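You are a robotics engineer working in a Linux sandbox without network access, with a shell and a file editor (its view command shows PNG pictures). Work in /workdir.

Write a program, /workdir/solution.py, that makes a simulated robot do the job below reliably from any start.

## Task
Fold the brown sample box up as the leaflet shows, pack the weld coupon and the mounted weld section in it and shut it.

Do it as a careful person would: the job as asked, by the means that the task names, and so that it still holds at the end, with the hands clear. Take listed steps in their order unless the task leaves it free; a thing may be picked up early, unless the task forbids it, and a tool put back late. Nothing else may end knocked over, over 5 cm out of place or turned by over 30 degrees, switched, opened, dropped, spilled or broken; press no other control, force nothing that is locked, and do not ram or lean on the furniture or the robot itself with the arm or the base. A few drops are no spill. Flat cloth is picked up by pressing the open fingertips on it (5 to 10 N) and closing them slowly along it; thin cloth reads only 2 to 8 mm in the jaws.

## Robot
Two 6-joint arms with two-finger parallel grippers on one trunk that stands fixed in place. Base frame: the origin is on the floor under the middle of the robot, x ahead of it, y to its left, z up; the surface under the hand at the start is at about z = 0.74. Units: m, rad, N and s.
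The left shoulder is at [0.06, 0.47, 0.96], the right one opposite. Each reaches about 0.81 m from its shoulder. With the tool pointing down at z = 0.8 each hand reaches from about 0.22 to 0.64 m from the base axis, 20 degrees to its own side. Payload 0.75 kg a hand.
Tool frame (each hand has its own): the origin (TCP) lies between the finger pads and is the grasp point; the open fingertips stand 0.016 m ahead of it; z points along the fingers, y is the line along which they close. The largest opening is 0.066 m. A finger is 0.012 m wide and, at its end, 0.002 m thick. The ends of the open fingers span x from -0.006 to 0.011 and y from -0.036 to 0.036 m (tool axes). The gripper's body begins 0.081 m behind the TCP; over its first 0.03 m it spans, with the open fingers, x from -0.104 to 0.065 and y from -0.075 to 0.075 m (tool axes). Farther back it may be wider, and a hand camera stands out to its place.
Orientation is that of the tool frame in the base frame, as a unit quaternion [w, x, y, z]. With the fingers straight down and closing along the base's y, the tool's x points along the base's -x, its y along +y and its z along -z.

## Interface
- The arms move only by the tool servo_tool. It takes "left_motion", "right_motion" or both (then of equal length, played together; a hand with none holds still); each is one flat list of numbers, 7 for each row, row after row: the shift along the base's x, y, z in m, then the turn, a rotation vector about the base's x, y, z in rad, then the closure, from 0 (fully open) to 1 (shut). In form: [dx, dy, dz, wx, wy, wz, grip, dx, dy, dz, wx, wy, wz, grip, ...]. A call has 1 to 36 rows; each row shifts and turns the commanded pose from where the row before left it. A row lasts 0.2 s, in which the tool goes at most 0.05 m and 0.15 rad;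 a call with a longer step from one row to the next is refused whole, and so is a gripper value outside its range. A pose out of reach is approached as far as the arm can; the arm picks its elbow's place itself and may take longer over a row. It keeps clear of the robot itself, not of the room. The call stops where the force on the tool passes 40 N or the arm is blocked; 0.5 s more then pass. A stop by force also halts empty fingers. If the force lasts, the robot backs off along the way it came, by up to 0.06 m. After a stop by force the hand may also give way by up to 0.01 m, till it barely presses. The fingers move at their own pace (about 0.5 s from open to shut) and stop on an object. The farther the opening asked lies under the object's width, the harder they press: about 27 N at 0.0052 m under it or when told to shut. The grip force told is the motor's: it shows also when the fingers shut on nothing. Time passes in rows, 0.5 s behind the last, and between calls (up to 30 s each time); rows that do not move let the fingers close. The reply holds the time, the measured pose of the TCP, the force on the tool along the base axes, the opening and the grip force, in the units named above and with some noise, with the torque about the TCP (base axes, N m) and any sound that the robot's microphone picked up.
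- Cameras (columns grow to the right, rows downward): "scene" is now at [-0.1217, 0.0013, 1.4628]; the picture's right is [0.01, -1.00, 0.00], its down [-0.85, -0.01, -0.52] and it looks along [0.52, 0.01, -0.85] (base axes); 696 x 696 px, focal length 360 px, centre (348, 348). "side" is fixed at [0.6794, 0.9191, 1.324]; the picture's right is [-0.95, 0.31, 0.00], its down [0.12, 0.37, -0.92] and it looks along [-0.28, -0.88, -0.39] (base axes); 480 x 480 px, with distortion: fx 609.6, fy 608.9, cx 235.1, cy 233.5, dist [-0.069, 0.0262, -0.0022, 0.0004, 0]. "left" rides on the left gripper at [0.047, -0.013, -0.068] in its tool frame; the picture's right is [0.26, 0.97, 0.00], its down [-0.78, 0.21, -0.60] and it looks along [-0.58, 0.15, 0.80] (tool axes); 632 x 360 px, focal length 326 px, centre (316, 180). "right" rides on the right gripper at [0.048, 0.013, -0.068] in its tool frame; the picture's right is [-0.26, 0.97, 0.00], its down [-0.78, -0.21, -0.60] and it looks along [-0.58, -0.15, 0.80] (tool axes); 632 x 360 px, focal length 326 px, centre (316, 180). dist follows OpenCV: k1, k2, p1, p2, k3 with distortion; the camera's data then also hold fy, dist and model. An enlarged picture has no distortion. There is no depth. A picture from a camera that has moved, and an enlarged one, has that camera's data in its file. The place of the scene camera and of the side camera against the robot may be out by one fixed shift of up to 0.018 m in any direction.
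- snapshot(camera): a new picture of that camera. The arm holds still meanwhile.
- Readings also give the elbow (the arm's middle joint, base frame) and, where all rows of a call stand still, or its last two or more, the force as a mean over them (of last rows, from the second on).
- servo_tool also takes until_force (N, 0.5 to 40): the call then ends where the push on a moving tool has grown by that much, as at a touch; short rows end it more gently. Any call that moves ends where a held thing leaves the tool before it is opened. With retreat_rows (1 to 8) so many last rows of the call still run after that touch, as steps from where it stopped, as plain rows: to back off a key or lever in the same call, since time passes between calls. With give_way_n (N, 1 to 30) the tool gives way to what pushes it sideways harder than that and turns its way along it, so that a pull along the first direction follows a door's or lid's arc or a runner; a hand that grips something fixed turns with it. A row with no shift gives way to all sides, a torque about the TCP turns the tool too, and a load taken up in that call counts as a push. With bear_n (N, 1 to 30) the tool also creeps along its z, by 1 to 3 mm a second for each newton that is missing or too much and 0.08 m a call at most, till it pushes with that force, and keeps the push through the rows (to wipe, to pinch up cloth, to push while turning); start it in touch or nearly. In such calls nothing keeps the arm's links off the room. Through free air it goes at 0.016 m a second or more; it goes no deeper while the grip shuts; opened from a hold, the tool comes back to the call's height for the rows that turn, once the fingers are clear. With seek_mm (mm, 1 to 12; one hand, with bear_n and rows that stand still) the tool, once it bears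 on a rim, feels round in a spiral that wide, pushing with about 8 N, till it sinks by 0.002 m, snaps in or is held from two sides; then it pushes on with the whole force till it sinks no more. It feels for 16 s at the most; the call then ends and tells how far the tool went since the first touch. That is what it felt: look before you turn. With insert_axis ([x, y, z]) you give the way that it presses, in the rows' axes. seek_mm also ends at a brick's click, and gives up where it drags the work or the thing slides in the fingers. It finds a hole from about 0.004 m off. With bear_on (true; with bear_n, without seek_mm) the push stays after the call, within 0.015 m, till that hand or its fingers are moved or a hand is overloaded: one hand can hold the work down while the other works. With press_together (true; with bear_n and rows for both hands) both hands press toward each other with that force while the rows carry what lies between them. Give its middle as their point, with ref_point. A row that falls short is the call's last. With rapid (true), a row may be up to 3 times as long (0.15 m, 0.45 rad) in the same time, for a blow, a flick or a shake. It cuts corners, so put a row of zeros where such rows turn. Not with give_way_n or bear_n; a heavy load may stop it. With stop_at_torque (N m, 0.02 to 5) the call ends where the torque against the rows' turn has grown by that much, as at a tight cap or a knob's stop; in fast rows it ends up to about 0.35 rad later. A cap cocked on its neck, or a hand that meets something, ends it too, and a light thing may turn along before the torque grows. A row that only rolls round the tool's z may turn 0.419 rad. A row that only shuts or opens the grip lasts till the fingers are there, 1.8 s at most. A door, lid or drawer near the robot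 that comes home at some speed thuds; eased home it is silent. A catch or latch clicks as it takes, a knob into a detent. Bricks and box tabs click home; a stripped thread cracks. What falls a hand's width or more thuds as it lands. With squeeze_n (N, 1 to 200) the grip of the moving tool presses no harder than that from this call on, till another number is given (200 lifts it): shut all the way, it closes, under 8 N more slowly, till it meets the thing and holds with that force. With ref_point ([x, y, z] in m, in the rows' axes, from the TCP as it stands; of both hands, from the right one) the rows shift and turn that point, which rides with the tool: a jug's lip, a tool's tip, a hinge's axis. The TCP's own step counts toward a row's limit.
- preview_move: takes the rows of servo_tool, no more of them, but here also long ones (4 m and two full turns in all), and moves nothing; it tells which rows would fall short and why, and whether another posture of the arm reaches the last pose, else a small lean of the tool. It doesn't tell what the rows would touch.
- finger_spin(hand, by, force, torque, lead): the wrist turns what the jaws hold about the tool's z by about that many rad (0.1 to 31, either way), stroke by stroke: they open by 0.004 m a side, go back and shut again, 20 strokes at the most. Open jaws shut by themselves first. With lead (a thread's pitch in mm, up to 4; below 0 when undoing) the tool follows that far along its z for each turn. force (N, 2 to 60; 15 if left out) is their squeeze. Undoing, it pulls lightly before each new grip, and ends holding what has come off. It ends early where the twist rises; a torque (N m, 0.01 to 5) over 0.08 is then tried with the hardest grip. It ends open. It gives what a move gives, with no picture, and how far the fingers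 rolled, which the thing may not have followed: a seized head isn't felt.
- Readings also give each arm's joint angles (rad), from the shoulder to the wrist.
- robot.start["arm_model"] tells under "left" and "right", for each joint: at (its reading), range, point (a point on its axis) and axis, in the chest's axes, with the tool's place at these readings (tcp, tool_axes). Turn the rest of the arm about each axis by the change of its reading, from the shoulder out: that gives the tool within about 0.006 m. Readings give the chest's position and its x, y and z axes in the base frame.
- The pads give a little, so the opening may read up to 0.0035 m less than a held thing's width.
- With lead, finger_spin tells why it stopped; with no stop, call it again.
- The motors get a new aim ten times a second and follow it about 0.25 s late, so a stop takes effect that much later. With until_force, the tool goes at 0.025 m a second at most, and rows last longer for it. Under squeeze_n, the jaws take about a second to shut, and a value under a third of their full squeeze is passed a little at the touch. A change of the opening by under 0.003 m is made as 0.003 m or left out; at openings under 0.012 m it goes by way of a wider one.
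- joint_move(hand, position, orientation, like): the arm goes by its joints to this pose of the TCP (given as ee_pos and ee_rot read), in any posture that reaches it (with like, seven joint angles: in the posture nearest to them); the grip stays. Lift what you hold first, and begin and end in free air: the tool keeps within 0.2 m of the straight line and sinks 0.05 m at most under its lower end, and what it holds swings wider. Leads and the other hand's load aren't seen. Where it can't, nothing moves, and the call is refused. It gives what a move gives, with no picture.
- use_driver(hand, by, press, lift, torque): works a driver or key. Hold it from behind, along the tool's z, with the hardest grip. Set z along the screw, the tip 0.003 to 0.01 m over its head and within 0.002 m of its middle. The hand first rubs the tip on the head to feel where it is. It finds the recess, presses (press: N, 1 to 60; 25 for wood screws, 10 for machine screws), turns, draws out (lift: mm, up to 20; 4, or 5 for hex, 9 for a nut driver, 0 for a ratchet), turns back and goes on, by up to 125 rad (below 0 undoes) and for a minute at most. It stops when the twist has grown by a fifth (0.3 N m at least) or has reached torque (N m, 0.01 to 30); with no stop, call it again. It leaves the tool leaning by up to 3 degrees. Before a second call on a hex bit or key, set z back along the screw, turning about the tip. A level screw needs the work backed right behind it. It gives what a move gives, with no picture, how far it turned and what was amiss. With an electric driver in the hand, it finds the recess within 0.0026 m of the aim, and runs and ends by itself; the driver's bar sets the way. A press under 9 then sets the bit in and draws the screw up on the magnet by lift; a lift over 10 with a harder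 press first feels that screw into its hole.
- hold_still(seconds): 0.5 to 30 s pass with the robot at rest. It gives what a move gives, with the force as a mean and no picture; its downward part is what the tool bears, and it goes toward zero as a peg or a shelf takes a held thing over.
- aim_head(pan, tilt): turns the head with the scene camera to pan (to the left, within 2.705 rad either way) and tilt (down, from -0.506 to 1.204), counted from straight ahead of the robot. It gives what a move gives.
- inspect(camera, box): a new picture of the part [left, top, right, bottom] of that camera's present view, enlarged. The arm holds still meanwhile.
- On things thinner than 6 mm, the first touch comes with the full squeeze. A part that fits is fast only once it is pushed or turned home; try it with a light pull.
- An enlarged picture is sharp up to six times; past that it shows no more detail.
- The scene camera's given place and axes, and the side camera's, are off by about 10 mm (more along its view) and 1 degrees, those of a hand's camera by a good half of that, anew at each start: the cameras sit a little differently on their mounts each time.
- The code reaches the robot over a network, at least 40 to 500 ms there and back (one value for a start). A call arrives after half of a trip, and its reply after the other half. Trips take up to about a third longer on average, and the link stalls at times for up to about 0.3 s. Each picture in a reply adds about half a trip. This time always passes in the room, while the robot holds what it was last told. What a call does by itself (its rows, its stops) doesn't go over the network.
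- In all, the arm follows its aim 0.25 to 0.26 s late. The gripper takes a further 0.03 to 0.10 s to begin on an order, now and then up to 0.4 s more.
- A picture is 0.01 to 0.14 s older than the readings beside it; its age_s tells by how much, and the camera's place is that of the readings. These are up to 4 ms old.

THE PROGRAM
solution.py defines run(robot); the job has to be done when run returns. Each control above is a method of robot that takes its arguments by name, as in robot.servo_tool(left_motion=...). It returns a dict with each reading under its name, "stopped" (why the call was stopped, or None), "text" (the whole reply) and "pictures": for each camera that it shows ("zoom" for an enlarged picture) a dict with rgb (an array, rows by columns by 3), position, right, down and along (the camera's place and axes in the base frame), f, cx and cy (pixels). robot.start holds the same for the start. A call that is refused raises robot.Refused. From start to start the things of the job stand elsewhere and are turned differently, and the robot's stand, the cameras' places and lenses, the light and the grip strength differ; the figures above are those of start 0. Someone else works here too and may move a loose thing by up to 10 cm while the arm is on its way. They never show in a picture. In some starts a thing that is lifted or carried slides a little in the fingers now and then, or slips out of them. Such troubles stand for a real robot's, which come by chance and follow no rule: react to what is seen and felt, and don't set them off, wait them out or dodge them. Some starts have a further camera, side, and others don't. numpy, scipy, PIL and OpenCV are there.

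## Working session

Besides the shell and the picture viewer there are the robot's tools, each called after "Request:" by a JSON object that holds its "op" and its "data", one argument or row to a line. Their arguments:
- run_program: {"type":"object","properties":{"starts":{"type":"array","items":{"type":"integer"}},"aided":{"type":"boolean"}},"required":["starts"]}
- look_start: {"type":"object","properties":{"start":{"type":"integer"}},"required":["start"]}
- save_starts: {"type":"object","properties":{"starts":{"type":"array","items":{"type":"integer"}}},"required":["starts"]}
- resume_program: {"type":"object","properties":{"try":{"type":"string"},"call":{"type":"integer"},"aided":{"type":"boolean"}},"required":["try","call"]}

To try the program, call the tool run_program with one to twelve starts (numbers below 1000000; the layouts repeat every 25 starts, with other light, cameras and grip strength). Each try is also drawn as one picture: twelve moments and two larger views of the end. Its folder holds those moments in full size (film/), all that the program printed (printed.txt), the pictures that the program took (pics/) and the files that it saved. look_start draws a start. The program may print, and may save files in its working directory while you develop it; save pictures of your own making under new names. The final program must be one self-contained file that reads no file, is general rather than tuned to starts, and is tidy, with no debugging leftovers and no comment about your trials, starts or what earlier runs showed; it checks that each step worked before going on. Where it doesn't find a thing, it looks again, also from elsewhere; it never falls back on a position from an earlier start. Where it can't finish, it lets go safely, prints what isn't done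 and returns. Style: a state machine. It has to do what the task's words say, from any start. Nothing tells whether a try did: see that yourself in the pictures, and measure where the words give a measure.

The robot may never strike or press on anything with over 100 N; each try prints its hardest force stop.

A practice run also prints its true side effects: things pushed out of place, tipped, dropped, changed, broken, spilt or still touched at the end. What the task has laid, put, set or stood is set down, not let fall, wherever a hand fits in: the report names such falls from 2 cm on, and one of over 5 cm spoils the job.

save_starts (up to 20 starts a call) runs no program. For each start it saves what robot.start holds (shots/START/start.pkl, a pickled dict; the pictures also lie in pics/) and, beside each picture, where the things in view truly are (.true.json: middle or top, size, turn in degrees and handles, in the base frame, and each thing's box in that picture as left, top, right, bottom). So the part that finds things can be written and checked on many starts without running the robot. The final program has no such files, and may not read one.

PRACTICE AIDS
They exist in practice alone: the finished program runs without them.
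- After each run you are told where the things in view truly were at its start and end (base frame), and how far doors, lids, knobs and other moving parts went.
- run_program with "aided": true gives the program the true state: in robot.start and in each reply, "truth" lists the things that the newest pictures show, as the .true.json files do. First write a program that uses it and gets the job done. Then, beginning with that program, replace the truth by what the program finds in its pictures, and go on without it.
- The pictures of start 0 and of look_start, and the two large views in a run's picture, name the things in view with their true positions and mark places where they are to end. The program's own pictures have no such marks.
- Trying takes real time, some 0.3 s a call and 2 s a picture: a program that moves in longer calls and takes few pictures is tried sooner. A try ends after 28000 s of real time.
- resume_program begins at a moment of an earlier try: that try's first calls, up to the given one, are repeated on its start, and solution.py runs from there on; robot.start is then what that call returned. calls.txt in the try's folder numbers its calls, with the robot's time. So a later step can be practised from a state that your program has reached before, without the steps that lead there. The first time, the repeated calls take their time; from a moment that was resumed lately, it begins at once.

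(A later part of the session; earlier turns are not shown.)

```bash
cd /workdir/dev; ls; wc -l [a-j]_*.py
```

```text
a_geo.py
b_arm.py
base.py
c_plan.py
cal.py
d_ops.py
data.py
dbg.py
e13.py
e14.py
e15.py
e_see.py
ed.py
f_room.py
fake.py
fing.py
fk.sh
g_cal.py
h_box.py
i_eyes.py
j_main.py
kin.py
last.sh
lib.py
mk.sh
mkres.py
mont.py
old
out.txt
p1.py
p2.py
pnp.py
rooms.pkl
rooms2.pkl
scan.py
sum.py
t_box.py
t_cal.py
t_chg.py
t_col.py
t_eyes.py
t_hov.py
t_item.py
t_mar.py
t_plan.py
t_roll.py
t_room.py
t_ser.py
t_v.py
t_v2.py
t_v3.py
t_vp.py
tools.py
top.py
why.py
x_cmp.py
x_common.py
x_exp.py
x_fake.py
x_resume.py
x_tmp.py
x_truth.py
   356 a_geo.py
   186 b_arm.py
   283 c_plan.py
   716 d_ops.py
   145 e_see.py
   180 f_room.py
   134 g_cal.py
   128 h_box.py
   161 i_eyes.py
   242 j_main.py
  2531 total
```

```bash
cd /workdir/dev; cat a_geo.py b_arm.py
```

```text
import re
from collections import Counter
from contextlib import suppress
from copy import copy
from functools import cached_property
from itertools import product

import cv2
import numpy as np
from scipy.optimize import least_squares
from scipy.sparse import coo_matrix
from scipy.sparse.csgraph import dijkstra
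from scipy.spatial import ConvexHull, QhullError
from scipy.spatial.distance import cdist
from scipy.spatial.transform import Rotation

MM = 1e-3
TABLE = 0.74
UP = np.array([0.0, 0.0, 1.0])
HANDS = ("left", "right")
rad, deg = np.radians, np.degrees


# ---------------------------------------------------------------- geometry

def unit(v):
    v = np.asarray(v, float)
    return v / np.linalg.norm(v, axis=-1, keepdims=True)


def rot(v):
    return Rotation.from_rotvec(np.array(v, float)).as_matrix()


def rotvec(R):
    return Rotation.from_matrix(np.array(R)).as_rotvec()


def turn(axis, angle):
    """Rotation matrices about the x (0), y (1) or z (2) axis, for one angle or many."""
    c, s = np.cos(angle), np.sin(angle)
    i, j = (axis + 1) % 3, (axis + 2) % 3
    R = np.zeros(np.shape(angle) + (3, 3))
    R[..., axis, axis] = 1
    R[..., i, i], R[..., j, j], R[..., j, i], R[..., i, j] = c, c, s, -s
    return R


def frame(z, y):
    """Tool orientation with the fingers along z, closing as nearly as may be along y."""
    z = unit(z)
    y = unit(y - z * np.sum(y * z, -1, keepdims=True))
    return np.stack([np.cross(y, z), y, z], -1)


def wrap(angle):
    return (angle + np.pi) % (2 * np.pi) - np.pi


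def other(hand):
    return HANDS[hand == "left"]


def outline_points(corners, step):
    corners = np.asarray(corners, float)
    return np.vstack([np.linspace(a, b, max(1, int(np.ceil(np.linalg.norm(b - a) / step))), endpoint=False)
                      for a, b in zip(corners, np.roll(corners, -1, 0))])


def thinned(points, cell):
    return points[np.unique((points / cell).round(), axis=0, return_index=True)[1]]


class Solid:
    """A convex body: tells how far points lie outside it, and has points of its own."""

    def __init__(self, corners, step=0.015):
        corners = np.asarray(corners, float)
        hull = ConvexHull(corners)
        self.planes = np.unique(hull.equations.round(5), axis=0)
        edges = {tuple(sorted((t[i], t[i - 1]))) for t in hull.simplices for i in range(3)}
        self.points = np.unique(np.vstack([outline_points(corners[list(e)], step) for e in edges]).round(5), axis=0)
        self.corners = corners

    @classmethod
    def block(cls, xs, ys, zs, step=0.015):
        return cls([(x * MM, y * MM, z * MM) for x in xs for y in ys for z in zs], step)

    def distance(self, points):
        return (self.planes[:, :3] @ points.T + self.planes[:, 3:]).max(0)

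    @cached_property
    def facing(self):
        """Directions in which a hand over the table may be parted from it, and how far it reaches in each."""
        normals = self.planes[self.planes @ [0.42, 0, TABLE + 0.1, 1] > -0.45, :3]
        normals = normals[normals[:, 2] > -0.5]
        between = [a * k + b * (1 - k) for i, a in enumerate(normals) for b in normals[:i] if abs(a @ b) < 0.6 for k in (0.3, 0.7)]
        directions = unit([*normals, *between])
        return directions, (self.corners @ directions.T).max(0)


# ---------------------------------------------------------------- the arms' shape

SHOULDER = {"left": np.array([0.06, 0.47, 0.96]), "right": np.array([0.06, -0.47, 0.96])}
UPPER_ARM, FOREARM, HAND_LENGTH, ELBOW_SET = np.hypot(0.06, 0.3), 0.3, 0.1997, np.arctan2(0.06, 0.3)
OPENING, TIP = 0.066, np.array([0.0034, 0.0, 0.016])
PLATFORM = Solid.block((-200, 185), (-620, 620), (770, 835), 1)
PALM = [Solid.block((-37, 37), (-75, 75), (-108, -81)), Solid.block((-32, 32), (-28, 28), (-215, -108), 0.025),
        Solid.block((-104, -37), (-25, 25), (-155, -95), 0.025), Solid.block((37, 66), (-28, 28), (-100, -66), 0.025)]
PALM_POINTS = np.vstack([part.points for part in PALM])
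PALM_CORNERS = np.vstack([part.corners for part in PALM])
FINGER = {side: Solid([((x + k * half) * MM, side * y * MM, z * MM) for k in (-1, 1)
                       for x, z, half, ys in ((3.4, 16, 5, (0, 2)), (1, -37, 21, (4, 24)), (0, -59, 29, (6, 26)), (0, -81, 29, (6, 26)))
                       for y in ys], 0.006) for side in (-1, 1)}


def fingertip(side, grip):
    """The inner edge of one fingertip (side -1 or 1), or the middle between both (0), in the tool's frame."""
    return TIP + [0, side * OPENING / 2 * (1 - grip), 0]


def finger_points(side, grip):
    return FINGER[side].points + fingertip(side, grip) - TIP


def hand_points(grip):
    return np.vstack([PALM_POINTS, finger_points(-1, grip), finger_points(1, grip)])


def hand_corners(grip):
    return np.vstack([PALM_CORNERS, *(FINGER[side].corners + fingertip(side, grip) - TIP for side in (-1, 1))])


def finger_gap(side, grip, points):
    return FINGER[side].distance(points - fingertip(side, grip) + TIP).min(initial=1)


def palm_gap(points):
    return min(part.distance(points).min(initial=1) for part in PALM)


def hand_gap(grip, points):
    """How near these points, given in the tool's frame, come to the hand."""
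    return min(palm_gap(points), finger_gap(-1, grip, points), finger_gap(1, grip, points))


def forward(hand, q):
    """TCP, orientation, and the six joints' axes and places."""
    waist = turn(2, q[0])
    elbow = SHOULDER[hand] + waist @ turn(1, q[1] + ELBOW_SET)[:, 2] * UPPER_ARM
    fore = waist @ turn(1, q[1] + q[2])
    wrist = elbow + fore[:, 2] * FOREARM
    rolled = fore @ turn(2, q[3])
    R = rolled @ turn(1, q[4]) @ turn(2, q[5])
    axes = np.array([UP, waist[:, 1], waist[:, 1], fore[:, 2], rolled[:, 1], R[:, 2]])
    places = np.array([SHOULDER[hand], SHOULDER[hand], elbow, wrist, wrist, wrist])
    return wrist + R[:, 2] * HAND_LENGTH, R, axes, places


def inverse(hand, p, R):
    """Joint angles for one TCP pose or many; an arm that falls short comes out stretched."""
    w = p - R[..., 2] * HAND_LENGTH - SHOULDER[hand]
    c = np.clip((np.sum(w * w, -1) - UPPER_ARM ** 2 - FOREARM ** 2) / (2 * UPPER_ARM * FOREARM), -1, 1)
    bend = np.arccos(c)
    waist = np.arctan2(w[..., 1], w[..., 0])
    lean = (np.arctan2(np.hypot(w[..., 0], w[..., 1]), w[..., 2])
            - np.arctan2(FOREARM * np.sin(bend), UPPER_ARM + FOREARM * c))
    M = np.swapaxes(turn(2, waist) @ turn(1, lean + bend), -1, -2) @ R
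    return np.stack([waist, lean - ELBOW_SET, bend + ELBOW_SET, np.arctan2(M[..., 1, 2], M[..., 0, 2]),
                     np.arccos(np.clip(M[..., 2, 2], -1, 1)), np.arctan2(M[..., 2, 1], -M[..., 2, 0])], -1)


def jacobian(hand, q, point):
    _, _, axes, places = forward(hand, q)
    return np.vstack([np.cross(axes, point - places).T, axes.T])


def strain(q):
    """Cost of a posture: grows toward a stretched elbow, a straight wrist and the joints' ends."""
    bend, roll, pitch, spin = deg(q[..., 2] - ELBOW_SET), abs(deg(q[..., 3])), deg(q[..., 4]), abs(deg(q[..., 5]))
    cost = 0
    for value, easy, limit in ((deg(q[..., 1]), 58, 66), (bend, 40, 14), (pitch, 26, 8), (pitch, 105, 122),
                               (roll, 120, 166), (spin, 135, 168)):
        x = np.maximum(0, (value - easy) / (limit - easy))
        cost = cost + np.where(x > 1, np.inf, 2 * x ** 2)
    return cost


# ---------------------------------------------------------------- the box's shape

CARD, FLEX = 0.0028, 7.0


class Panel:
    """One panel of the flat blank, in mm about the floor's middle, with y toward the lid."""

    def __init__(self, parent, out, hinge, corners):
        self.parent, self.out = parent, np.array([*out, 0.0])
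        self.axis = np.cross(self.out, UP)
        self.corners = np.array([(x, y, 0.0) for x, y in corners]) * MM
        self.hinge = self.out * hinge * MM
        self.hinge = self.hinge + self.axis * np.mean(self.corners @ self.axis)
        self.length = np.max((self.corners - self.hinge) @ self.out)
        self.width = np.ptp(self.corners @ self.axis)
        self.rim = np.mean((self.corners - self.hinge)[(self.corners - self.hinge) @ self.out > self.length - MM] @ self.axis)
        self.solid = Solid(np.vstack([self.corners + UP * CARD / 2, self.corners - UP * CARD / 2]), 1)
        middle = self.corners.mean(0)
        self.points = np.vstack([outline_points(middle + (self.corners - middle) * k, step)
                                 for k, step in ((1, 0.007), (0.65, 0.014), (0.3, 0.014))])

    def at(self, out, along=0.0, up=0.0):
        return self.hinge + self.out * out + self.axis * along + UP * up


def make_panels():
    def mirrored(half):
        return half + [(-x, y) for x, y in reversed(half)]

    panels = {
        "floor": Panel(None, (0, 1), 0, mirrored([(91.5, -81.5), (91.5, 81.5)])),
        "front wall": Panel("floor", (0, -1), 81.5, mirrored([(93, -129.6), (93, -81.5)])),
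        "wall top": Panel("front wall", (0, -1), 129.6, mirrored([(89, -136.3), (89, -129.6)])),
        "inner wall": Panel("wall top", (0, -1), 136.3, mirrored(
            [(33.5, -181.2), (33.5, -184.4), (69, -184.4), (69, -181.2), (86.4, -181.2), (89, -136.3)])),
        "back wall": Panel("floor", (0, 1), 81.5, mirrored([(91.5, 81.5), (91.5, 129.7)])),
        "lid": Panel("back wall", (0, 1), 129.7, mirrored([(87.5, 129.7), (87.5, 282.6)])),
        "flap": Panel("lid", (0, 1), 282.6, mirrored([(81.9, 282.6), (70.5, 322.5)]))}
    for name, s in (("right", 1), ("left", -1)):
        def add(part, parent, out, hinge, corners):
            panels[f"{name} {part}"] = Panel(parent, out, hinge, [(s * x, y) for x, y in corners][::s])

        add("side", "floor", (s, 0), 91.5, [(91.5, -78.5), (139.8, -78.5), (139.8, 78.5), (91.5, 78.5)])
        add("front ear", f"{name} side", (0, -1), 78.3,
            [(95, -137.3), (128.2, -137.3), (137.8, -117.5), (137.8, -78.3), (95, -78.3)])
        add("back ear", f"{name} side", (0, 1), 78.3,
            [(95, 78.3), (137.8, 78.3), (137.8, 113.6), (127.7, 133.4), (95, 133.4)])
        add("wing", "lid", (s, 0), 87, [(87, 135.7), (94.7, 137.4), (103.5, 142.7), (111.2, 152.3), (118.8, 164.6),
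                                        (126.9, 179.5), (126.9, 260.5), (87, 275.5)])
    return panels


PANELS = make_panels()


class Box:
    """The box's shape with each crease folded by so many degrees, in a frame that stands under the floor's middle."""

    def __init__(self, angles=None, load=(), R=np.eye(3), p=UP * (TABLE + CARD / 2)):
        self.angles = {**{name: 0.0 for name in PANELS if name != "floor"}, **(angles or {})}
        self.load, self.frames = load, {"floor": (R, p)}

    def folded(self, angles):
        return Box({**self.angles, **angles}, self.load, *self.frames["floor"])

    def creased(self, name, top):
        """The box as it springs back after this crease has been folded so far."""
        splayed = {ear: -12 for ear, panel in PANELS.items() if panel.parent == name and "ear" in ear}
        return self.folded({name: 0.63 * (top - 14), **splayed})

    @property
    def rolled(self):
        return bool(self.angles["front wall"] > 80 and self.angles["wall top"] + self.angles["inner wall"] > 165)

    @property
    def shut(self):
        return bool(self.angles["back wall"] > 80 and self.angles["back wall"] + self.angles["lid"] > 175)

    def rocked(self, angle):
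        """The box as it is with the raised lid pressed down by this angle: the crease gives, then the tray rises."""
        give = min(angle, FLEX)
        back, pivot = turn(0, -rad(angle - give)), self.point("lid", PANELS["lid"].hinge)
        R, p = self.frames["floor"]
        return Box({**self.angles, "lid": self.angles["lid"] - give}, self.load, back @ R, pivot + back @ (p - pivot))

    def tipped(self, angle):
        """The box as it is with the back wall flat on the table and the tray turned up by this angle."""
        back, pivot = turn(0, -rad(angle)), self.point("floor", PANELS["back wall"].hinge)
        R, p = self.frames["floor"]
        return Box({**self.angles, "back wall": angle}, self.load, back @ R, pivot + back @ (p - pivot))

    def at(self, place):
        """The box in the base's frame."""
        R, p = self.frames["floor"]
        return Box(self.angles, [place.world(points) for points in self.load], place.R @ R, place.world(p))

    def frame(self, name):
        if name not in self.frames:
            panel = PANELS[name]
            R, p = self.frame(panel.parent)
            fold = rot(panel.axis * rad(self.angles[name]))
            self.frames[name] = R @ fold, p + R @ (panel.hinge - fold @ panel.hinge)
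        return self.frames[name]

    def point(self, name, flat_point):
        R, p = self.frame(name)
        return flat_point @ R.T + p

    def cloud(self, names=PANELS):
        return np.vstack([np.zeros((0, 3)), *(self.point(name, PANELS[name].points) for name in names), *self.load])


def spot(x, y, z=2.8):
    """A place in the box's frame, in mm and with z counted from the table."""
    return np.array([x, y, z]) * MM + UP * TABLE


def flat(x, y, z=1.4):
    """A place on the blank, in mm and with z counted from the middle of the card."""
    return np.array([x, y, z]) * MM


class Place:
    """Where something stands on the table."""

    def __init__(self, x=0.0, y=0.0, yaw=0.0):
        self.p, self.yaw, self.R = np.array([x, y, 0.0]), yaw, turn(2, yaw)

    def world(self, points):
        return points @ self.R.T + self.p

    def local(self, points):
        return (points - self.p) @ self.R

    def of(self, place):
        """The other place as seen from this one."""
        return Place(*self.local(place.p)[:2], place.yaw - self.yaw)

    def then(self, place):
        """The place that is seen like this from this one."""
        return Place(*self.world(place.p)[:2], self.yaw + place.yaw)

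    def apart(self, goal):
        return np.linalg.norm(goal.p - self.p) + 0.15 * abs(wrap(goal.yaw - self.yaw))


SECTION, COUPON = "mounted weld section", "weld coupon"
SIZES = {SECTION: np.array([0.04, 0.04, 0.019]), COUPON: np.array([0.08, 0.042, 0.019])}
STOWAGE_MIDDLE, STOWAGE = np.array([0, 0.007, TABLE]), np.array([0.083, 0.073, 0.05])


class Item:
    """A thing to pack, lying on the table or on the box's floor."""

    def __init__(self, name, place, base=TABLE, measured=False):
        self.name, self.place, self.base, self.round, self.measured = name, place, base, name == SECTION, measured
        angles = rad(np.arange(0, 360, 45))
        rim = np.c_[np.cos(angles), np.sin(angles)] if self.round else np.array([(1, 1), (1, -1), (-1, -1), (-1, 1)])
        self.corners = place.world(np.array([(*(xy * SIZES[name][:2] / 2), base + z) for xy in rim for z in (0, SIZES[name][2])]))

    @cached_property
    def solid(self):
        return Solid(self.corners, 0.008)

    def stowed(self, place):
        """Whether it lies in the box that stands here, clear of where the flap and the wings come down."""
        return self.base > TABLE and (abs(place.local(self.corners) - STOWAGE_MIDDLE) < STOWAGE).all()


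# ---------------------------------------------------------------- driving the soft arms

STIFFNESS = np.array([65.0, 250.0, 200.0, 60.0, 100.0, 8.0])
SAG = np.array([0.0, 2.07, 1.8, 10.5, 3.5, 0.0]) * 1e-3
STICTION = np.array([1.5, 4.7, 6.3, 2.5, 2.4, 1.9]) * 1e-3
LOAD_STICTION = np.array([0.0, 0.96, 0.0, 0.0, 0.0, 0.0]) * 1e-3


def weight_torque(hand, q):
    _, R, axes, places = forward(hand, q)
    elbow, wrist = places[2], places[3]
    links = ((0.3 * SHOULDER[hand] + 0.7 * elbow, 0.9, 2), ((elbow + wrist) / 2, 1.2, 3), (wrist + R[:, 2] * 0.09, 0.9, 6))
    return sum(np.sum(axes * np.cross(centre - places, -UP * 9.81 * mass), 1) * (np.arange(6) < joints)
               for centre, mass, joints in links)


def joint_steps(corners):
    return np.vstack([np.linspace(a, b, int(np.abs((b - a) / [0.06, 0.07, 0.1, 0.13, 0.13, 0.13]).max()) + 2)[1:]
                      for a, b in zip(corners, corners[1:])])


def truly(hand, faults, p, R):
    """Where the tool is when it reads this pose. The faults are those of the joints, the shoulder's place and lean, and the tool's."""
    q = inverse(hand, p, R)
    (p0, R0), (p1, R1) = forward(hand, q)[:2], forward(hand, q + faults[:6])[:2]
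    lean, R = rot([*faults[9:11], 0]), R1 @ R0.T @ R
    return SHOULDER[hand] + faults[6:9] + lean @ (p + p1 - p0 + R @ faults[11:14] - SHOULDER[hand]), lean @ R @ rot(faults[14:])


def as_read(hand, faults, p, R):
    read = p, R
    for _ in range(3):
        there, turned = truly(hand, faults, *read)
        read = read[0] + p - there, R @ turned.T @ read[1]
    return read


class Trouble(Exception):
    """A move that cannot be made, or did not go as it should."""


class Arm:
    """One arm. Goals are for a point on the tool, in the work's frame; the command leads them by what friction and load take."""

    def __init__(self, hand, reply):
        self.hand, self.point, self.work, self.faults = hand, TIP, Place(), np.zeros(17)
        self.read(reply)
        self.grip = float(np.clip(1 - self.width / OPENING, 0, 1))
        self.restart()

    def read(self, reply):
        w, x, y, z = reply[self.hand + "_ee_rot"]
        self.reading = np.array(reply[self.hand + "_ee_pos"]), Rotation.from_quat([x, y, z, w]).as_matrix()
        self.p, self.R = truly(self.hand, self.faults, *self.reading)
        self.q = inverse(self.hand, *self.reading)
        self.force, self.width = np.array(reply[self.hand + "_force"]), reply[self.hand + "_gripper_width"]

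    def calibrate(self, faults):
        self.goal = truly(self.hand, faults, *as_read(self.hand, self.faults, *self.goal))
        self.faults = faults
        self.p, self.R = truly(self.hand, faults, *self.reading)

    def restart(self):
        """Reckons anew what the arm is commanded to, from where it rests and what it bears."""
        self.goal, self.push, self.lag, self.bias = (self.p, self.R), np.zeros(3), np.zeros(6), np.zeros(6)
        self.command = self.command_for(self.q, -UP * max(0, self.force[2] - 3))

    def command_for(self, q, push):
        p, R = as_read(self.hand, self.faults, *self.goal)
        weight = weight_torque(self.hand, q)
        lead = ((STICTION + LOAD_STICTION * abs(weight)) * self.lag - SAG * weight
                + jacobian(self.hand, q, p + R @ self.point)[:3].T @ push / STIFFNESS)
        lead = self.bias + jacobian(self.hand, q, p) @ lead
        return p + lead[:3], rot(lead[3:]) @ R

    @property
    def tip(self):
        return self.work.local(self.p + self.R @ self.point)

    @property
    def aim(self):
        return self.work.local(self.goal[0] + self.goal[1] @ self.point)

    @property
    def error(self):
        return self.tip - self.aim

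    def register(self):
        """In free air, takes what is left of the error as a mistake about the pose that the robot was commanded to."""
        self.command = (self.command[0] + self.p - self.goal[0], self.command[1] @ self.goal[1].T @ self.R)
        self.goal = (self.p, self.R)

    def anchor(self, mask=np.eye(3)):
        """Takes the place where the tool has been stopped as its goal."""
        self.goal = (self.goal[0] + self.work.R @ mask @ self.error, self.goal[1])

    def correct(self, gain=0.9, mask=np.eye(3)):
        twist = rotvec(self.goal[1] @ self.R.T) * gain
        self.bias = self.bias + np.r_[-gain * self.work.R @ mask @ self.error - np.cross(twist, self.R @ self.point), twist]

    def joint_way(self, goals, grip):
        """Waypoints that carry the arm through these joint angles, along straight lines in joint space."""
        poses = [forward(self.hand, q)[:2] for q in joint_steps([inverse(self.hand, *self.goal), *goals])]
        return [dict(to=self.work.local(p + R @ self.point), R=self.work.R.T @ R, grip=grip, step=0.05)
                for p, R in poses]

    def rows(self, way):
        """Rows for a list of waypoints (to, R, grip, push, and step or rows to pace them), each with its waypoint's number and the state after it."""
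        rows = []
        q = inverse(self.hand, *self.goal)
        for number, w in enumerate(way):
            R, push, grip = self.goal[1], self.push, self.grip
            start = self.goal[0] + R @ self.point
            shift = self.work.R @ (w["to"] - self.aim) if "to" in w else np.zeros(3)
            swing = rotvec(self.work.R @ w["R"] @ R.T) if "R" in w else np.zeros(3)
            n = int(max(w.get("rows", 1), np.ceil(np.linalg.norm(shift) / w.get("step", 0.04) - 1e-6),
                        np.ceil(np.linalg.norm(swing) / 0.13 - 1e-6)))
            for k in np.arange(1, n + 1) / n:
                tip, Rk = start + shift * k, rot(swing * k) @ R
                self.goal = (tip - Rk @ self.point, Rk)
                self.push = push + (w.get("push", push) - push) * k
                self.grip = grip + (w.get("grip", grip) - grip) * k
                before, q = q, inverse(self.hand, *self.goal)
                self.lag = np.clip(self.lag + (q - before) / 0.003, -1, 1)
                if "heading" in w:
                    motion = np.linalg.pinv(jacobian(self.hand, q, tip), 0.01) @ np.r_[self.work.R @ w["heading"], 0, 0, 0]
                    self.lag = np.clip(motion * 2, -1, 1)
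                command = self.command_for(q, self.work.R @ self.push)
                d, r = command[0] - self.command[0], rotvec(command[1] @ self.command[1].T)
                parts = int(max(1, np.ceil(np.linalg.norm(d) / 0.0495), np.ceil(np.linalg.norm(r) / 0.149)))
                self.command = command
                rows += [([*d / parts, *r / parts, np.clip(self.grip, 0, 1)], number, (self.goal, self.push, self.grip))] * parts
        return rows


class Body:
    """Both arms, and the calls that move them."""

    def __init__(self, robot):
        self.robot = robot
        self.arms = {hand: Arm(hand, robot.start) for hand in HANDS}
        self.sounds = ""

    def move(self, ways, holding=False, retries=4, **options):
        """Plays the hands' waypoints together. Card that merely brushes both fingers and then leaves them does not end the move."""
        rows = {hand: self.arms[hand].rows(way) for hand, way in ways.items()}
        count = max(map(len, rows.values())) + 1
        for r in rows.values():
            r += [([0.0] * 6 + r[-1][0][6:], *r[-1][1:])] * (count - len(r))
        for first in range(0, count, 36):
            reply = self.robot.servo_tool(**{hand + "_motion": [float(x) for row in r[first:first + 36] for x in row[0]]
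                                             for hand, r in rows.items()}, **options)
            self.update(reply, ways)
            if not reply["stopped"]:
                continue
            row, rest = re.search(r"row (\d+).*the held thing left", reply["stopped"]), {}
            for hand, arm in self.arms.items():
                last, bias = dict(to=arm.aim, R=arm.work.R.T @ arm.goal[1], grip=arm.grip, push=arm.push), arm.bias
                arm.restart()
                if row and retries and not holding:
                    arm.bias, rest[hand] = bias, [last]
                    if hand in ways:
                        _, number, (arm.goal, arm.push, arm.grip) = rows[hand][min(first + int(row[1]), count) - 1]
                        rest[hand] = ways[hand][number:] + [last]
            if not rest:
                raise Trouble(reply["stopped"])
            return self.move(rest, holding, retries - 1, **options)

    def update(self, reply, hands=()):
        for arm in self.arms.values():
            arm.read(reply)
        self.sounds += reply["text"]

    def settle(self, *hands, within=0.001, tries=3):
        for _ in range(tries):
            astray = [hand for hand in hands if np.linalg.norm(self.arms[hand].error) > within]
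            if not astray:
                return
            for hand in astray:
                self.arms[hand].correct()
            self.move({hand: [{}] for hand in astray})

    def wait(self, seconds):
        self.update(self.robot.hold_still(seconds=seconds))
```

```bash
cd /workdir/dev; cat c_plan.py
```

```text
# ---------------------------------------------------------------- choosing how to hold the hands

HOVER, WORST = 0.10, 8.0
HOME = {hand: inverse(hand, np.array([0.27, s * 0.42, 1.03]), frame(-UP, np.array([s * 0.2, 1.0, 0.0])))
        for hand, s in (("left", 1), ("right", -1))}


def tool_directions(tilts, step=15):
    return np.array([[np.sin(t) * np.cos(a), np.sin(t) * np.sin(a), -np.cos(t)]
                     for t in rad(tilts) for a in rad(np.arange(0, 360 if t else 1, step))])


AROUND = np.array([[np.cos(e) * np.cos(a), np.cos(e) * np.sin(a), np.sin(e)]
                   for e in rad(np.arange(-48, 49, 12)) for a in rad(np.arange(0, 360, 12))])


def any_roll(directions, step=30):
    return np.array([frame(z, np.array([0.0, 1.0, 0.0])) @ turn(2, a)
                     for z in directions for a in rad(np.arange(0, 360, step))])


def overhang(R, side, grip):
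    """How far the lowest corner of a fingertip lies under its inner edge."""
    corners = np.vstack([FINGER[s].corners - TIP for s in ((side,) if side else (-1, 1))])
    return -(corners @ R[2]).min()


def crowding(gap, wanted):
    return np.where(gap < 0, np.inf, 4 * np.maximum(0, 1 - gap / wanted) ** 2)


def forearm(hand, q):
    return np.linspace(*forward(hand, q)[3][2:4], 6)


class Room:
    """The table's edges, each an outward normal and an offset, and the things that stand around."""

    def __init__(self, edges=((0, 0, -1),), things=()):
        self.edges, self.things = np.array(edges, float), [PLATFORM, *things]

    def inside(self, points):
        """How far these points lie within the table's edges."""
        return -(points[..., :2] @ self.edges[:, :2].T + self.edges[:, 2]).max(-1)

    def without(self, *things):
        return Room(self.edges, [thing for thing in self.things[1:] if thing not in things])

    def gap(self, points):
        return min(thing.distance(points).min() for thing in self.things)


class Stroke:
    """One way for a hand to do a piece of work: a path for one fingertip or for the middle between both (side 0).

    The orientation and the grip are given once, or for each step of the path.
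    """

    def __init__(self, R, side, grip, path, cost=0.0, **details):
        self.turns, self.grips = np.reshape(R, (-1, 3, 3)), np.atleast_1d(grip)
        self.R, self.side, self.grip, self.path, self.cost = self.turns[0], side, self.grips[0], np.array(path), cost
        self.point = fingertip(side, self.grip)
        self.tcps = self.path - (self.turns @ np.array([fingertip(side, g) for g in self.grips])[..., None])[..., 0]
        self.__dict__.update(details)


class Choices:
    """The strokes that one hand may choose from. For each step of their paths, `boxes` has the box as it will then be."""

    def __init__(self, strokes, boxes, touched, brushing=False):
        self.strokes = list(strokes)
        self.paths = np.array([k.path for k in self.strokes])
        steps = np.r_[np.arange(len(boxes)), 0, -1]
        self.tcps = np.array([k.tcps[steps] for k in self.strokes])
        self.tcps[:, -2:] += UP * HOVER
        self.R, self.grips = np.array([k.turns for k in self.strokes]), self.strokes[0].grips
        if self.R.shape[1] > 1 or len(self.grips) > 1:
            self.R, self.grips = self.R[:, steps % self.R.shape[1]], self.grips[steps % len(self.grips)]
        self.wrists = self.tcps - self.R[..., 2] * HAND_LENGTH
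        self.wrist_terms = np.ascontiguousarray(np.dstack([self.wrists, np.sum(self.wrists ** 2, -1)]).swapaxes(0, 1))
        self.corners = (np.array([hand_corners(g) for g in self.grips]) @ np.swapaxes(self.R, -1, -2)).astype(np.float32)
        low = (self.corners[:, :, :len(PALM_CORNERS), 2].min(2) + self.tcps[..., 2]).min(1) - TABLE
        self.cost = np.array([k.cost for k in self.strokes]) + crowding(low - 0.004, 0.02)
        self.clouds = [(box.cloud(), box.cloud([n for n in PANELS if n not in touched])) for box in boxes]
        if brushing:
            self.clouds[1:] = [(rest, rest) for _, rest in self.clouds[1:]]
        self.checked = np.zeros(len(self.strokes), bool)

    def extent(self, directions, steps, which=slice(None)):
        """How far the hand reaches in each direction during these steps."""
        directions = directions.T.astype(np.float32)
        corners = np.ascontiguousarray(np.moveaxis(self.corners[which], 2, 0))
        reach = (corners.reshape(-1, 3) @ directions).reshape(*corners.shape[:3], directions.shape[1]).max(0)
        return (reach + self.tcps[which].astype(np.float32) @ directions)[:, steps].max(1)

    def check_box(self, i):
        """Adds the cost of coming near the box, on the way down, at work and on the way up, and returns it."""
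        k, palm, finger = self.strokes[i], np.inf, np.inf
        for j, up in [(j, 0) for j in range(len(k.path))] + [(j, up) for j in (0, -1) for up in (0.3, 0.7)]:
            R, grip = k.turns[j % len(k.turns)], k.grips[j % len(k.grips)]
            whole, rest = ((cloud - k.tcps[j] - UP * HOVER * up) @ R for cloud in self.clouds[j])
            whole, rest = (cloud[(abs(cloud - [-0.02, 0, -0.07]) < [0.11, 0.1, 0.1]).all(1)] for cloud in (whole, rest))
            palm = min(palm, palm_gap(whole))
            finger = min(finger, *(finger_gap(side, grip, rest if k.side in (0, side) else whole) for side in (-1, 1)))
        extra = crowding(palm - 0.003, 0.02) + crowding(finger - 0.002, 0.008)
        self.cost[i] += extra
        self.checked[i] = True
        return extra

    def costs(self, hand, places, room, limit=WORST):
        """The cost of each stroke with the box at each of these places in turn, and the joint angles along those under the limit."""
        near = np.flatnonzero(self.cost < limit)
        for place in places:
            shoulder = place.local(SHOULDER[hand])
            stretch = (self.wrist_terms @ np.r_[-2 * shoulder, 1]).max(0) + shoulder @ shoulder
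            near = near[stretch[near] < (UPPER_ARM + FOREARM) ** 2]
        cost = np.full(len(self.cost), np.inf)
        if not len(near):
            return cost, {}
        q = inverse(hand, np.stack([place.world(self.tcps[near]) for place in places], 1),
                    np.array([place.R for place in places])[:, None] @ self.R[near, None])
        strains = strain(q).max(1)
        cost[near] = self.cost[near] + np.maximum(strains[:, :-2].max(1), 0.3 * strains[:, -2:].max(1))
        q, near = q[cost[near] < limit], near[cost[near] < limit]
        chain = q[:, :, np.r_[-2, np.arange(q.shape[2] - 2), -1]]
        jump = np.maximum(*(abs(np.diff(chain, axis=axis)).max((1, 2, 3), initial=0) for axis in (1, 2)))
        gap, paths = np.where(jump > 1.3, -1.0, 1.0), self.paths[near]
        for place in places if len(near) else ():
            gap = np.minimum(gap, np.where(paths[..., 2] < TABLE + 0.012, room.inside(place.world(paths)) - 0.01, 1).min(1))
            for thing in room.things:
                directions, extent = thing.facing
                offset, directions = place.p @ directions.T - extent, directions @ place.R
                rough = np.minimum((self.tcps[near] @ directions.T).min(1) - 0.1, (self.wrists[near] @ directions.T).min(1) - 0.11)
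                close = np.flatnonzero(((rough + offset).max(1) < 0.031) & (gap > 0))
                gap[close] = np.minimum(gap[close], (offset - self.extent(-directions, slice(None), near[close])).max(1))
        cost[near] += crowding(gap - 0.006, 0.025)
        return cost, dict(zip(near, q))


class Plan:
    def __init__(self, cost=np.inf, hand=None, worker=None, holder=None):
        self.cost, self.hand, self.worker, self.holder = cost, hand, worker, holder
        self.strokes = {hand: worker, other(hand): holder} if holder else {hand: worker}


class Job:
    """A piece of work for a working hand and a holding hand, planned in the box's frame.

    The outcome is the box as it should be afterwards.
    Each of the phases names the steps of the worker's and of the holder's path that take place at the same time.
    An optional job may be left undone, since shutting the lid often does it too.
    """

    optional = False

    def __init__(self, outcome, workers, holders=None, phases=((slice(None), slice(None)),)):
        self.outcome, self.workers, self.holders, self.way = outcome, workers, holders, []
        gaps = np.full((len(workers.strokes), 1), np.inf)
        for steps, held in phases if holders else ():
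            reach = holders.extent(-AROUND, held)
            gaps = np.minimum(gaps, [-(reach + row).min(1) for row in workers.extent(AROUND, steps)])
        self.together = crowding(gaps - 0.008, 0.025).astype(np.float32)
        self.sweep = thinned(np.vstack([whole for choices in (workers, holders) if choices for whole, _ in choices.clouds]), 0.012)

    def room(self, room):
        """The room, with only those things in it that the hands have to keep off."""
        return room

    def standing(self, room, place):
        """The cost of the box itself standing here."""
        return crowding(room.gap(place.world(self.sweep)) - 0.002, 0.012) + crowding(room.inside(place.p) - 0.03, 0.05)

    def plan(self, room, *places, limit=WORST):
        """The best pair of strokes; the cost is infinite where there is none under the limit."""
        best, standing = Plan(), max(self.standing(room, place) for place in places)
        for hand in HANDS if standing < limit else ():
            work, joints = self.workers.costs(hand, places, room, limit - standing)
            work += standing
            if work.min() >= limit:
                continue
            hold, held = np.zeros(1), np.broadcast_to(HOME[other(hand)], (1, 1, 3, 6))
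            if self.holders:
                hold, held = self.holders.costs(other(hand), places, room, limit - work.min())
            rows, columns = np.flatnonzero(work < limit - hold.min()), np.flatnonzero(hold < limit - work.min())
            total = self.together[np.ix_(rows, columns)] + work[rows, None] + hold[columns]
            while total.size and total.min() < limit:
                row, column = np.unravel_index(total.argmin(), total.shape)
                i, j = rows[row], columns[column]
                if not self.workers.checked[i]:
                    total[row] += self.workers.check_box(i)
                elif self.holders and not self.holders.checked[j]:
                    total[:, column] += self.holders.check_box(j)
                elif arms_clear({hand: joints[i], other(hand): held[j]}, room):
                    limit = total[row, column]
                    best = Plan(limit, hand, self.workers.strokes[i], self.holders and self.holders.strokes[j])
                else:
                    total[row, column] = np.inf
        return best

    def moved(self, place, plan):
        """The items that the job moves, as they should lie afterwards."""
        return []

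    def give_up(self, hands, plan):
        """Lets go of the box in the middle of the work."""
        hands.move({hand: [dict(grip=stroke.grip, rows=3)] for hand, stroke in plan.strokes.items()})
        hands.let_go(*plan.strokes)

    def best_place(self, room, choices, limit=WORST):
        """Of these places, in the order of their own costs, the one where the job goes best even if the box ends up a little off."""
        best = (limit, None)
        for place, extra in choices:
            if extra >= best[0]:
                break
            cost = self.plan(room, place, limit=best[0] - extra).cost
            for shift in ((0.01, 0, 0.04), (-0.01, 0, -0.04), (0, 0.012, -0.04), (0, -0.012, 0.04)):
                if cost + extra < best[0]:
                    off = Place(*(np.r_[place.p[:2], place.yaw] + shift))
                    cost = max(cost, self.plan(room, off, limit=best[0] - extra).cost)
            if cost + extra < best[0]:
                best = (cost + extra, place)
        return best


def arms_clear(joints, room):
    """Whether the forearms keep off each other and off the things around."""
    left, right = (np.vstack([forearm(hand, q) for q in joints[hand][[0, -1], [0, -3]]]) for hand in HANDS)
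    return np.linalg.norm(left[:, None] - right, axis=-1).min() > 0.11 and room.gap(np.vstack([left, right])) > 0.05


class Routes:
    """The places to which the box can be slid from where it stands, and the shortest way to each that is clear and not barred."""

    STEP, BOUNDS = np.array([0.02, 0.03]), np.array([(0.27, -0.36), (0.62, 0.28)])

    def __init__(self, room, box, place, barred):
        first, last = np.sort(np.vstack([(self.BOUNDS - place.p[:2]) / self.STEP, [0, 0]]).astype(int), axis=0)[[0, -1]]
        cells = np.stack(np.meshgrid(*map(np.arange, first, last + 1), indexing="ij"), -1)
        xy, yaws, cloud = place.p[:2] + cells * self.STEP, place.yaw + rad(np.arange(0, 360, 10)), thinned(box.cloud(), 0.018)
        gaps = np.stack([self.gap(room, cloud, xy, yaw) for yaw in yaws], -1)
        nodes = np.arange(gaps.size).reshape(gaps.shape)
        self.poses = np.c_[np.repeat(xy.reshape(-1, 2), len(yaws), 0), np.tile(yaws, gaps.size // len(yaws))]
        self.start, self.chequered = nodes[(*-first, 0)], np.indices(gaps.shape).sum(0).ravel() % 2 == 0
        toll = np.where(gaps > min(0.003, gaps.flat[self.start] - 0.002), 1 + 3 * np.maximum(0, 1 - gaps / 0.025) ** 2, np.inf).ravel()
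        for place in barred:
            toll[self.apart(place) < 0.028] = np.inf
        links = []
        for move in filter(any, product((-1, 0, 1), repeat=3)):
            within = ((cells + move[:2] >= first) & (cells + move[:2] <= last)).all(-1)
            a, b = nodes[within].ravel(), np.roll(nodes, np.negative(move), (0, 1, 2))[within].ravel()
            links.append(np.c_[a, b, toll[b] * np.linalg.norm(np.r_[self.STEP, 0.026] * move)])
        a, b, length = np.vstack([link[np.isfinite(link[:, 2])] for link in links]).T
        graph = coo_matrix((length, (a.astype(int), b.astype(int))), (gaps.size,) * 2)
        self.lengths, self.before = dijkstra(graph, indices=self.start, return_predecessors=True)

    @staticmethod
    def gap(room, cloud, xy, yaw):
        """How far the box keeps from things, and its weight from the table's edges, at each of these places."""
        R = turn(2, yaw)
        gap = np.minimum(*(room.inside(xy + R[:2, 1] * y) for y in (0, 0.09))) - 0.03
        for thing in room.things:
            apart = np.float32(xy @ thing.planes[:, :2].T)[..., None] + np.float32(thing.planes @ np.c_[cloud @ R.T, np.ones(len(cloud))].T)
            gap = np.minimum(gap, apart.max(-2).min(-1))
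        return gap

    def places(self):
        """The places that can be reached, the nearest first, each with the cost of getting there."""
        order = np.argsort(self.lengths)[1:np.isfinite(self.lengths).sum()]
        order = order[self.chequered[order]]
        return ((Place(*self.poses[node]), 0.6 + 3 * self.lengths[node]) for node in order)

    def apart(self, place):
        return np.linalg.norm(self.poses[:, :2] - place.p[:2], axis=1) + 0.15 * abs(wrap(self.poses[:, 2] - place.yaw))

    def way_to(self, goal):
        apart = self.apart(goal)
        nodes = [np.where(np.isfinite(self.lengths), apart, np.inf).argmin()]
        while nodes[-1] != self.start:
            nodes.append(self.before[nodes[-1]])
        way = [Place(*self.poses[node]) for node in nodes[::-1]]
        return way[:max(1, len(way) - 1)] + [goal] if apart[nodes[0]] < 0.035 else way
```

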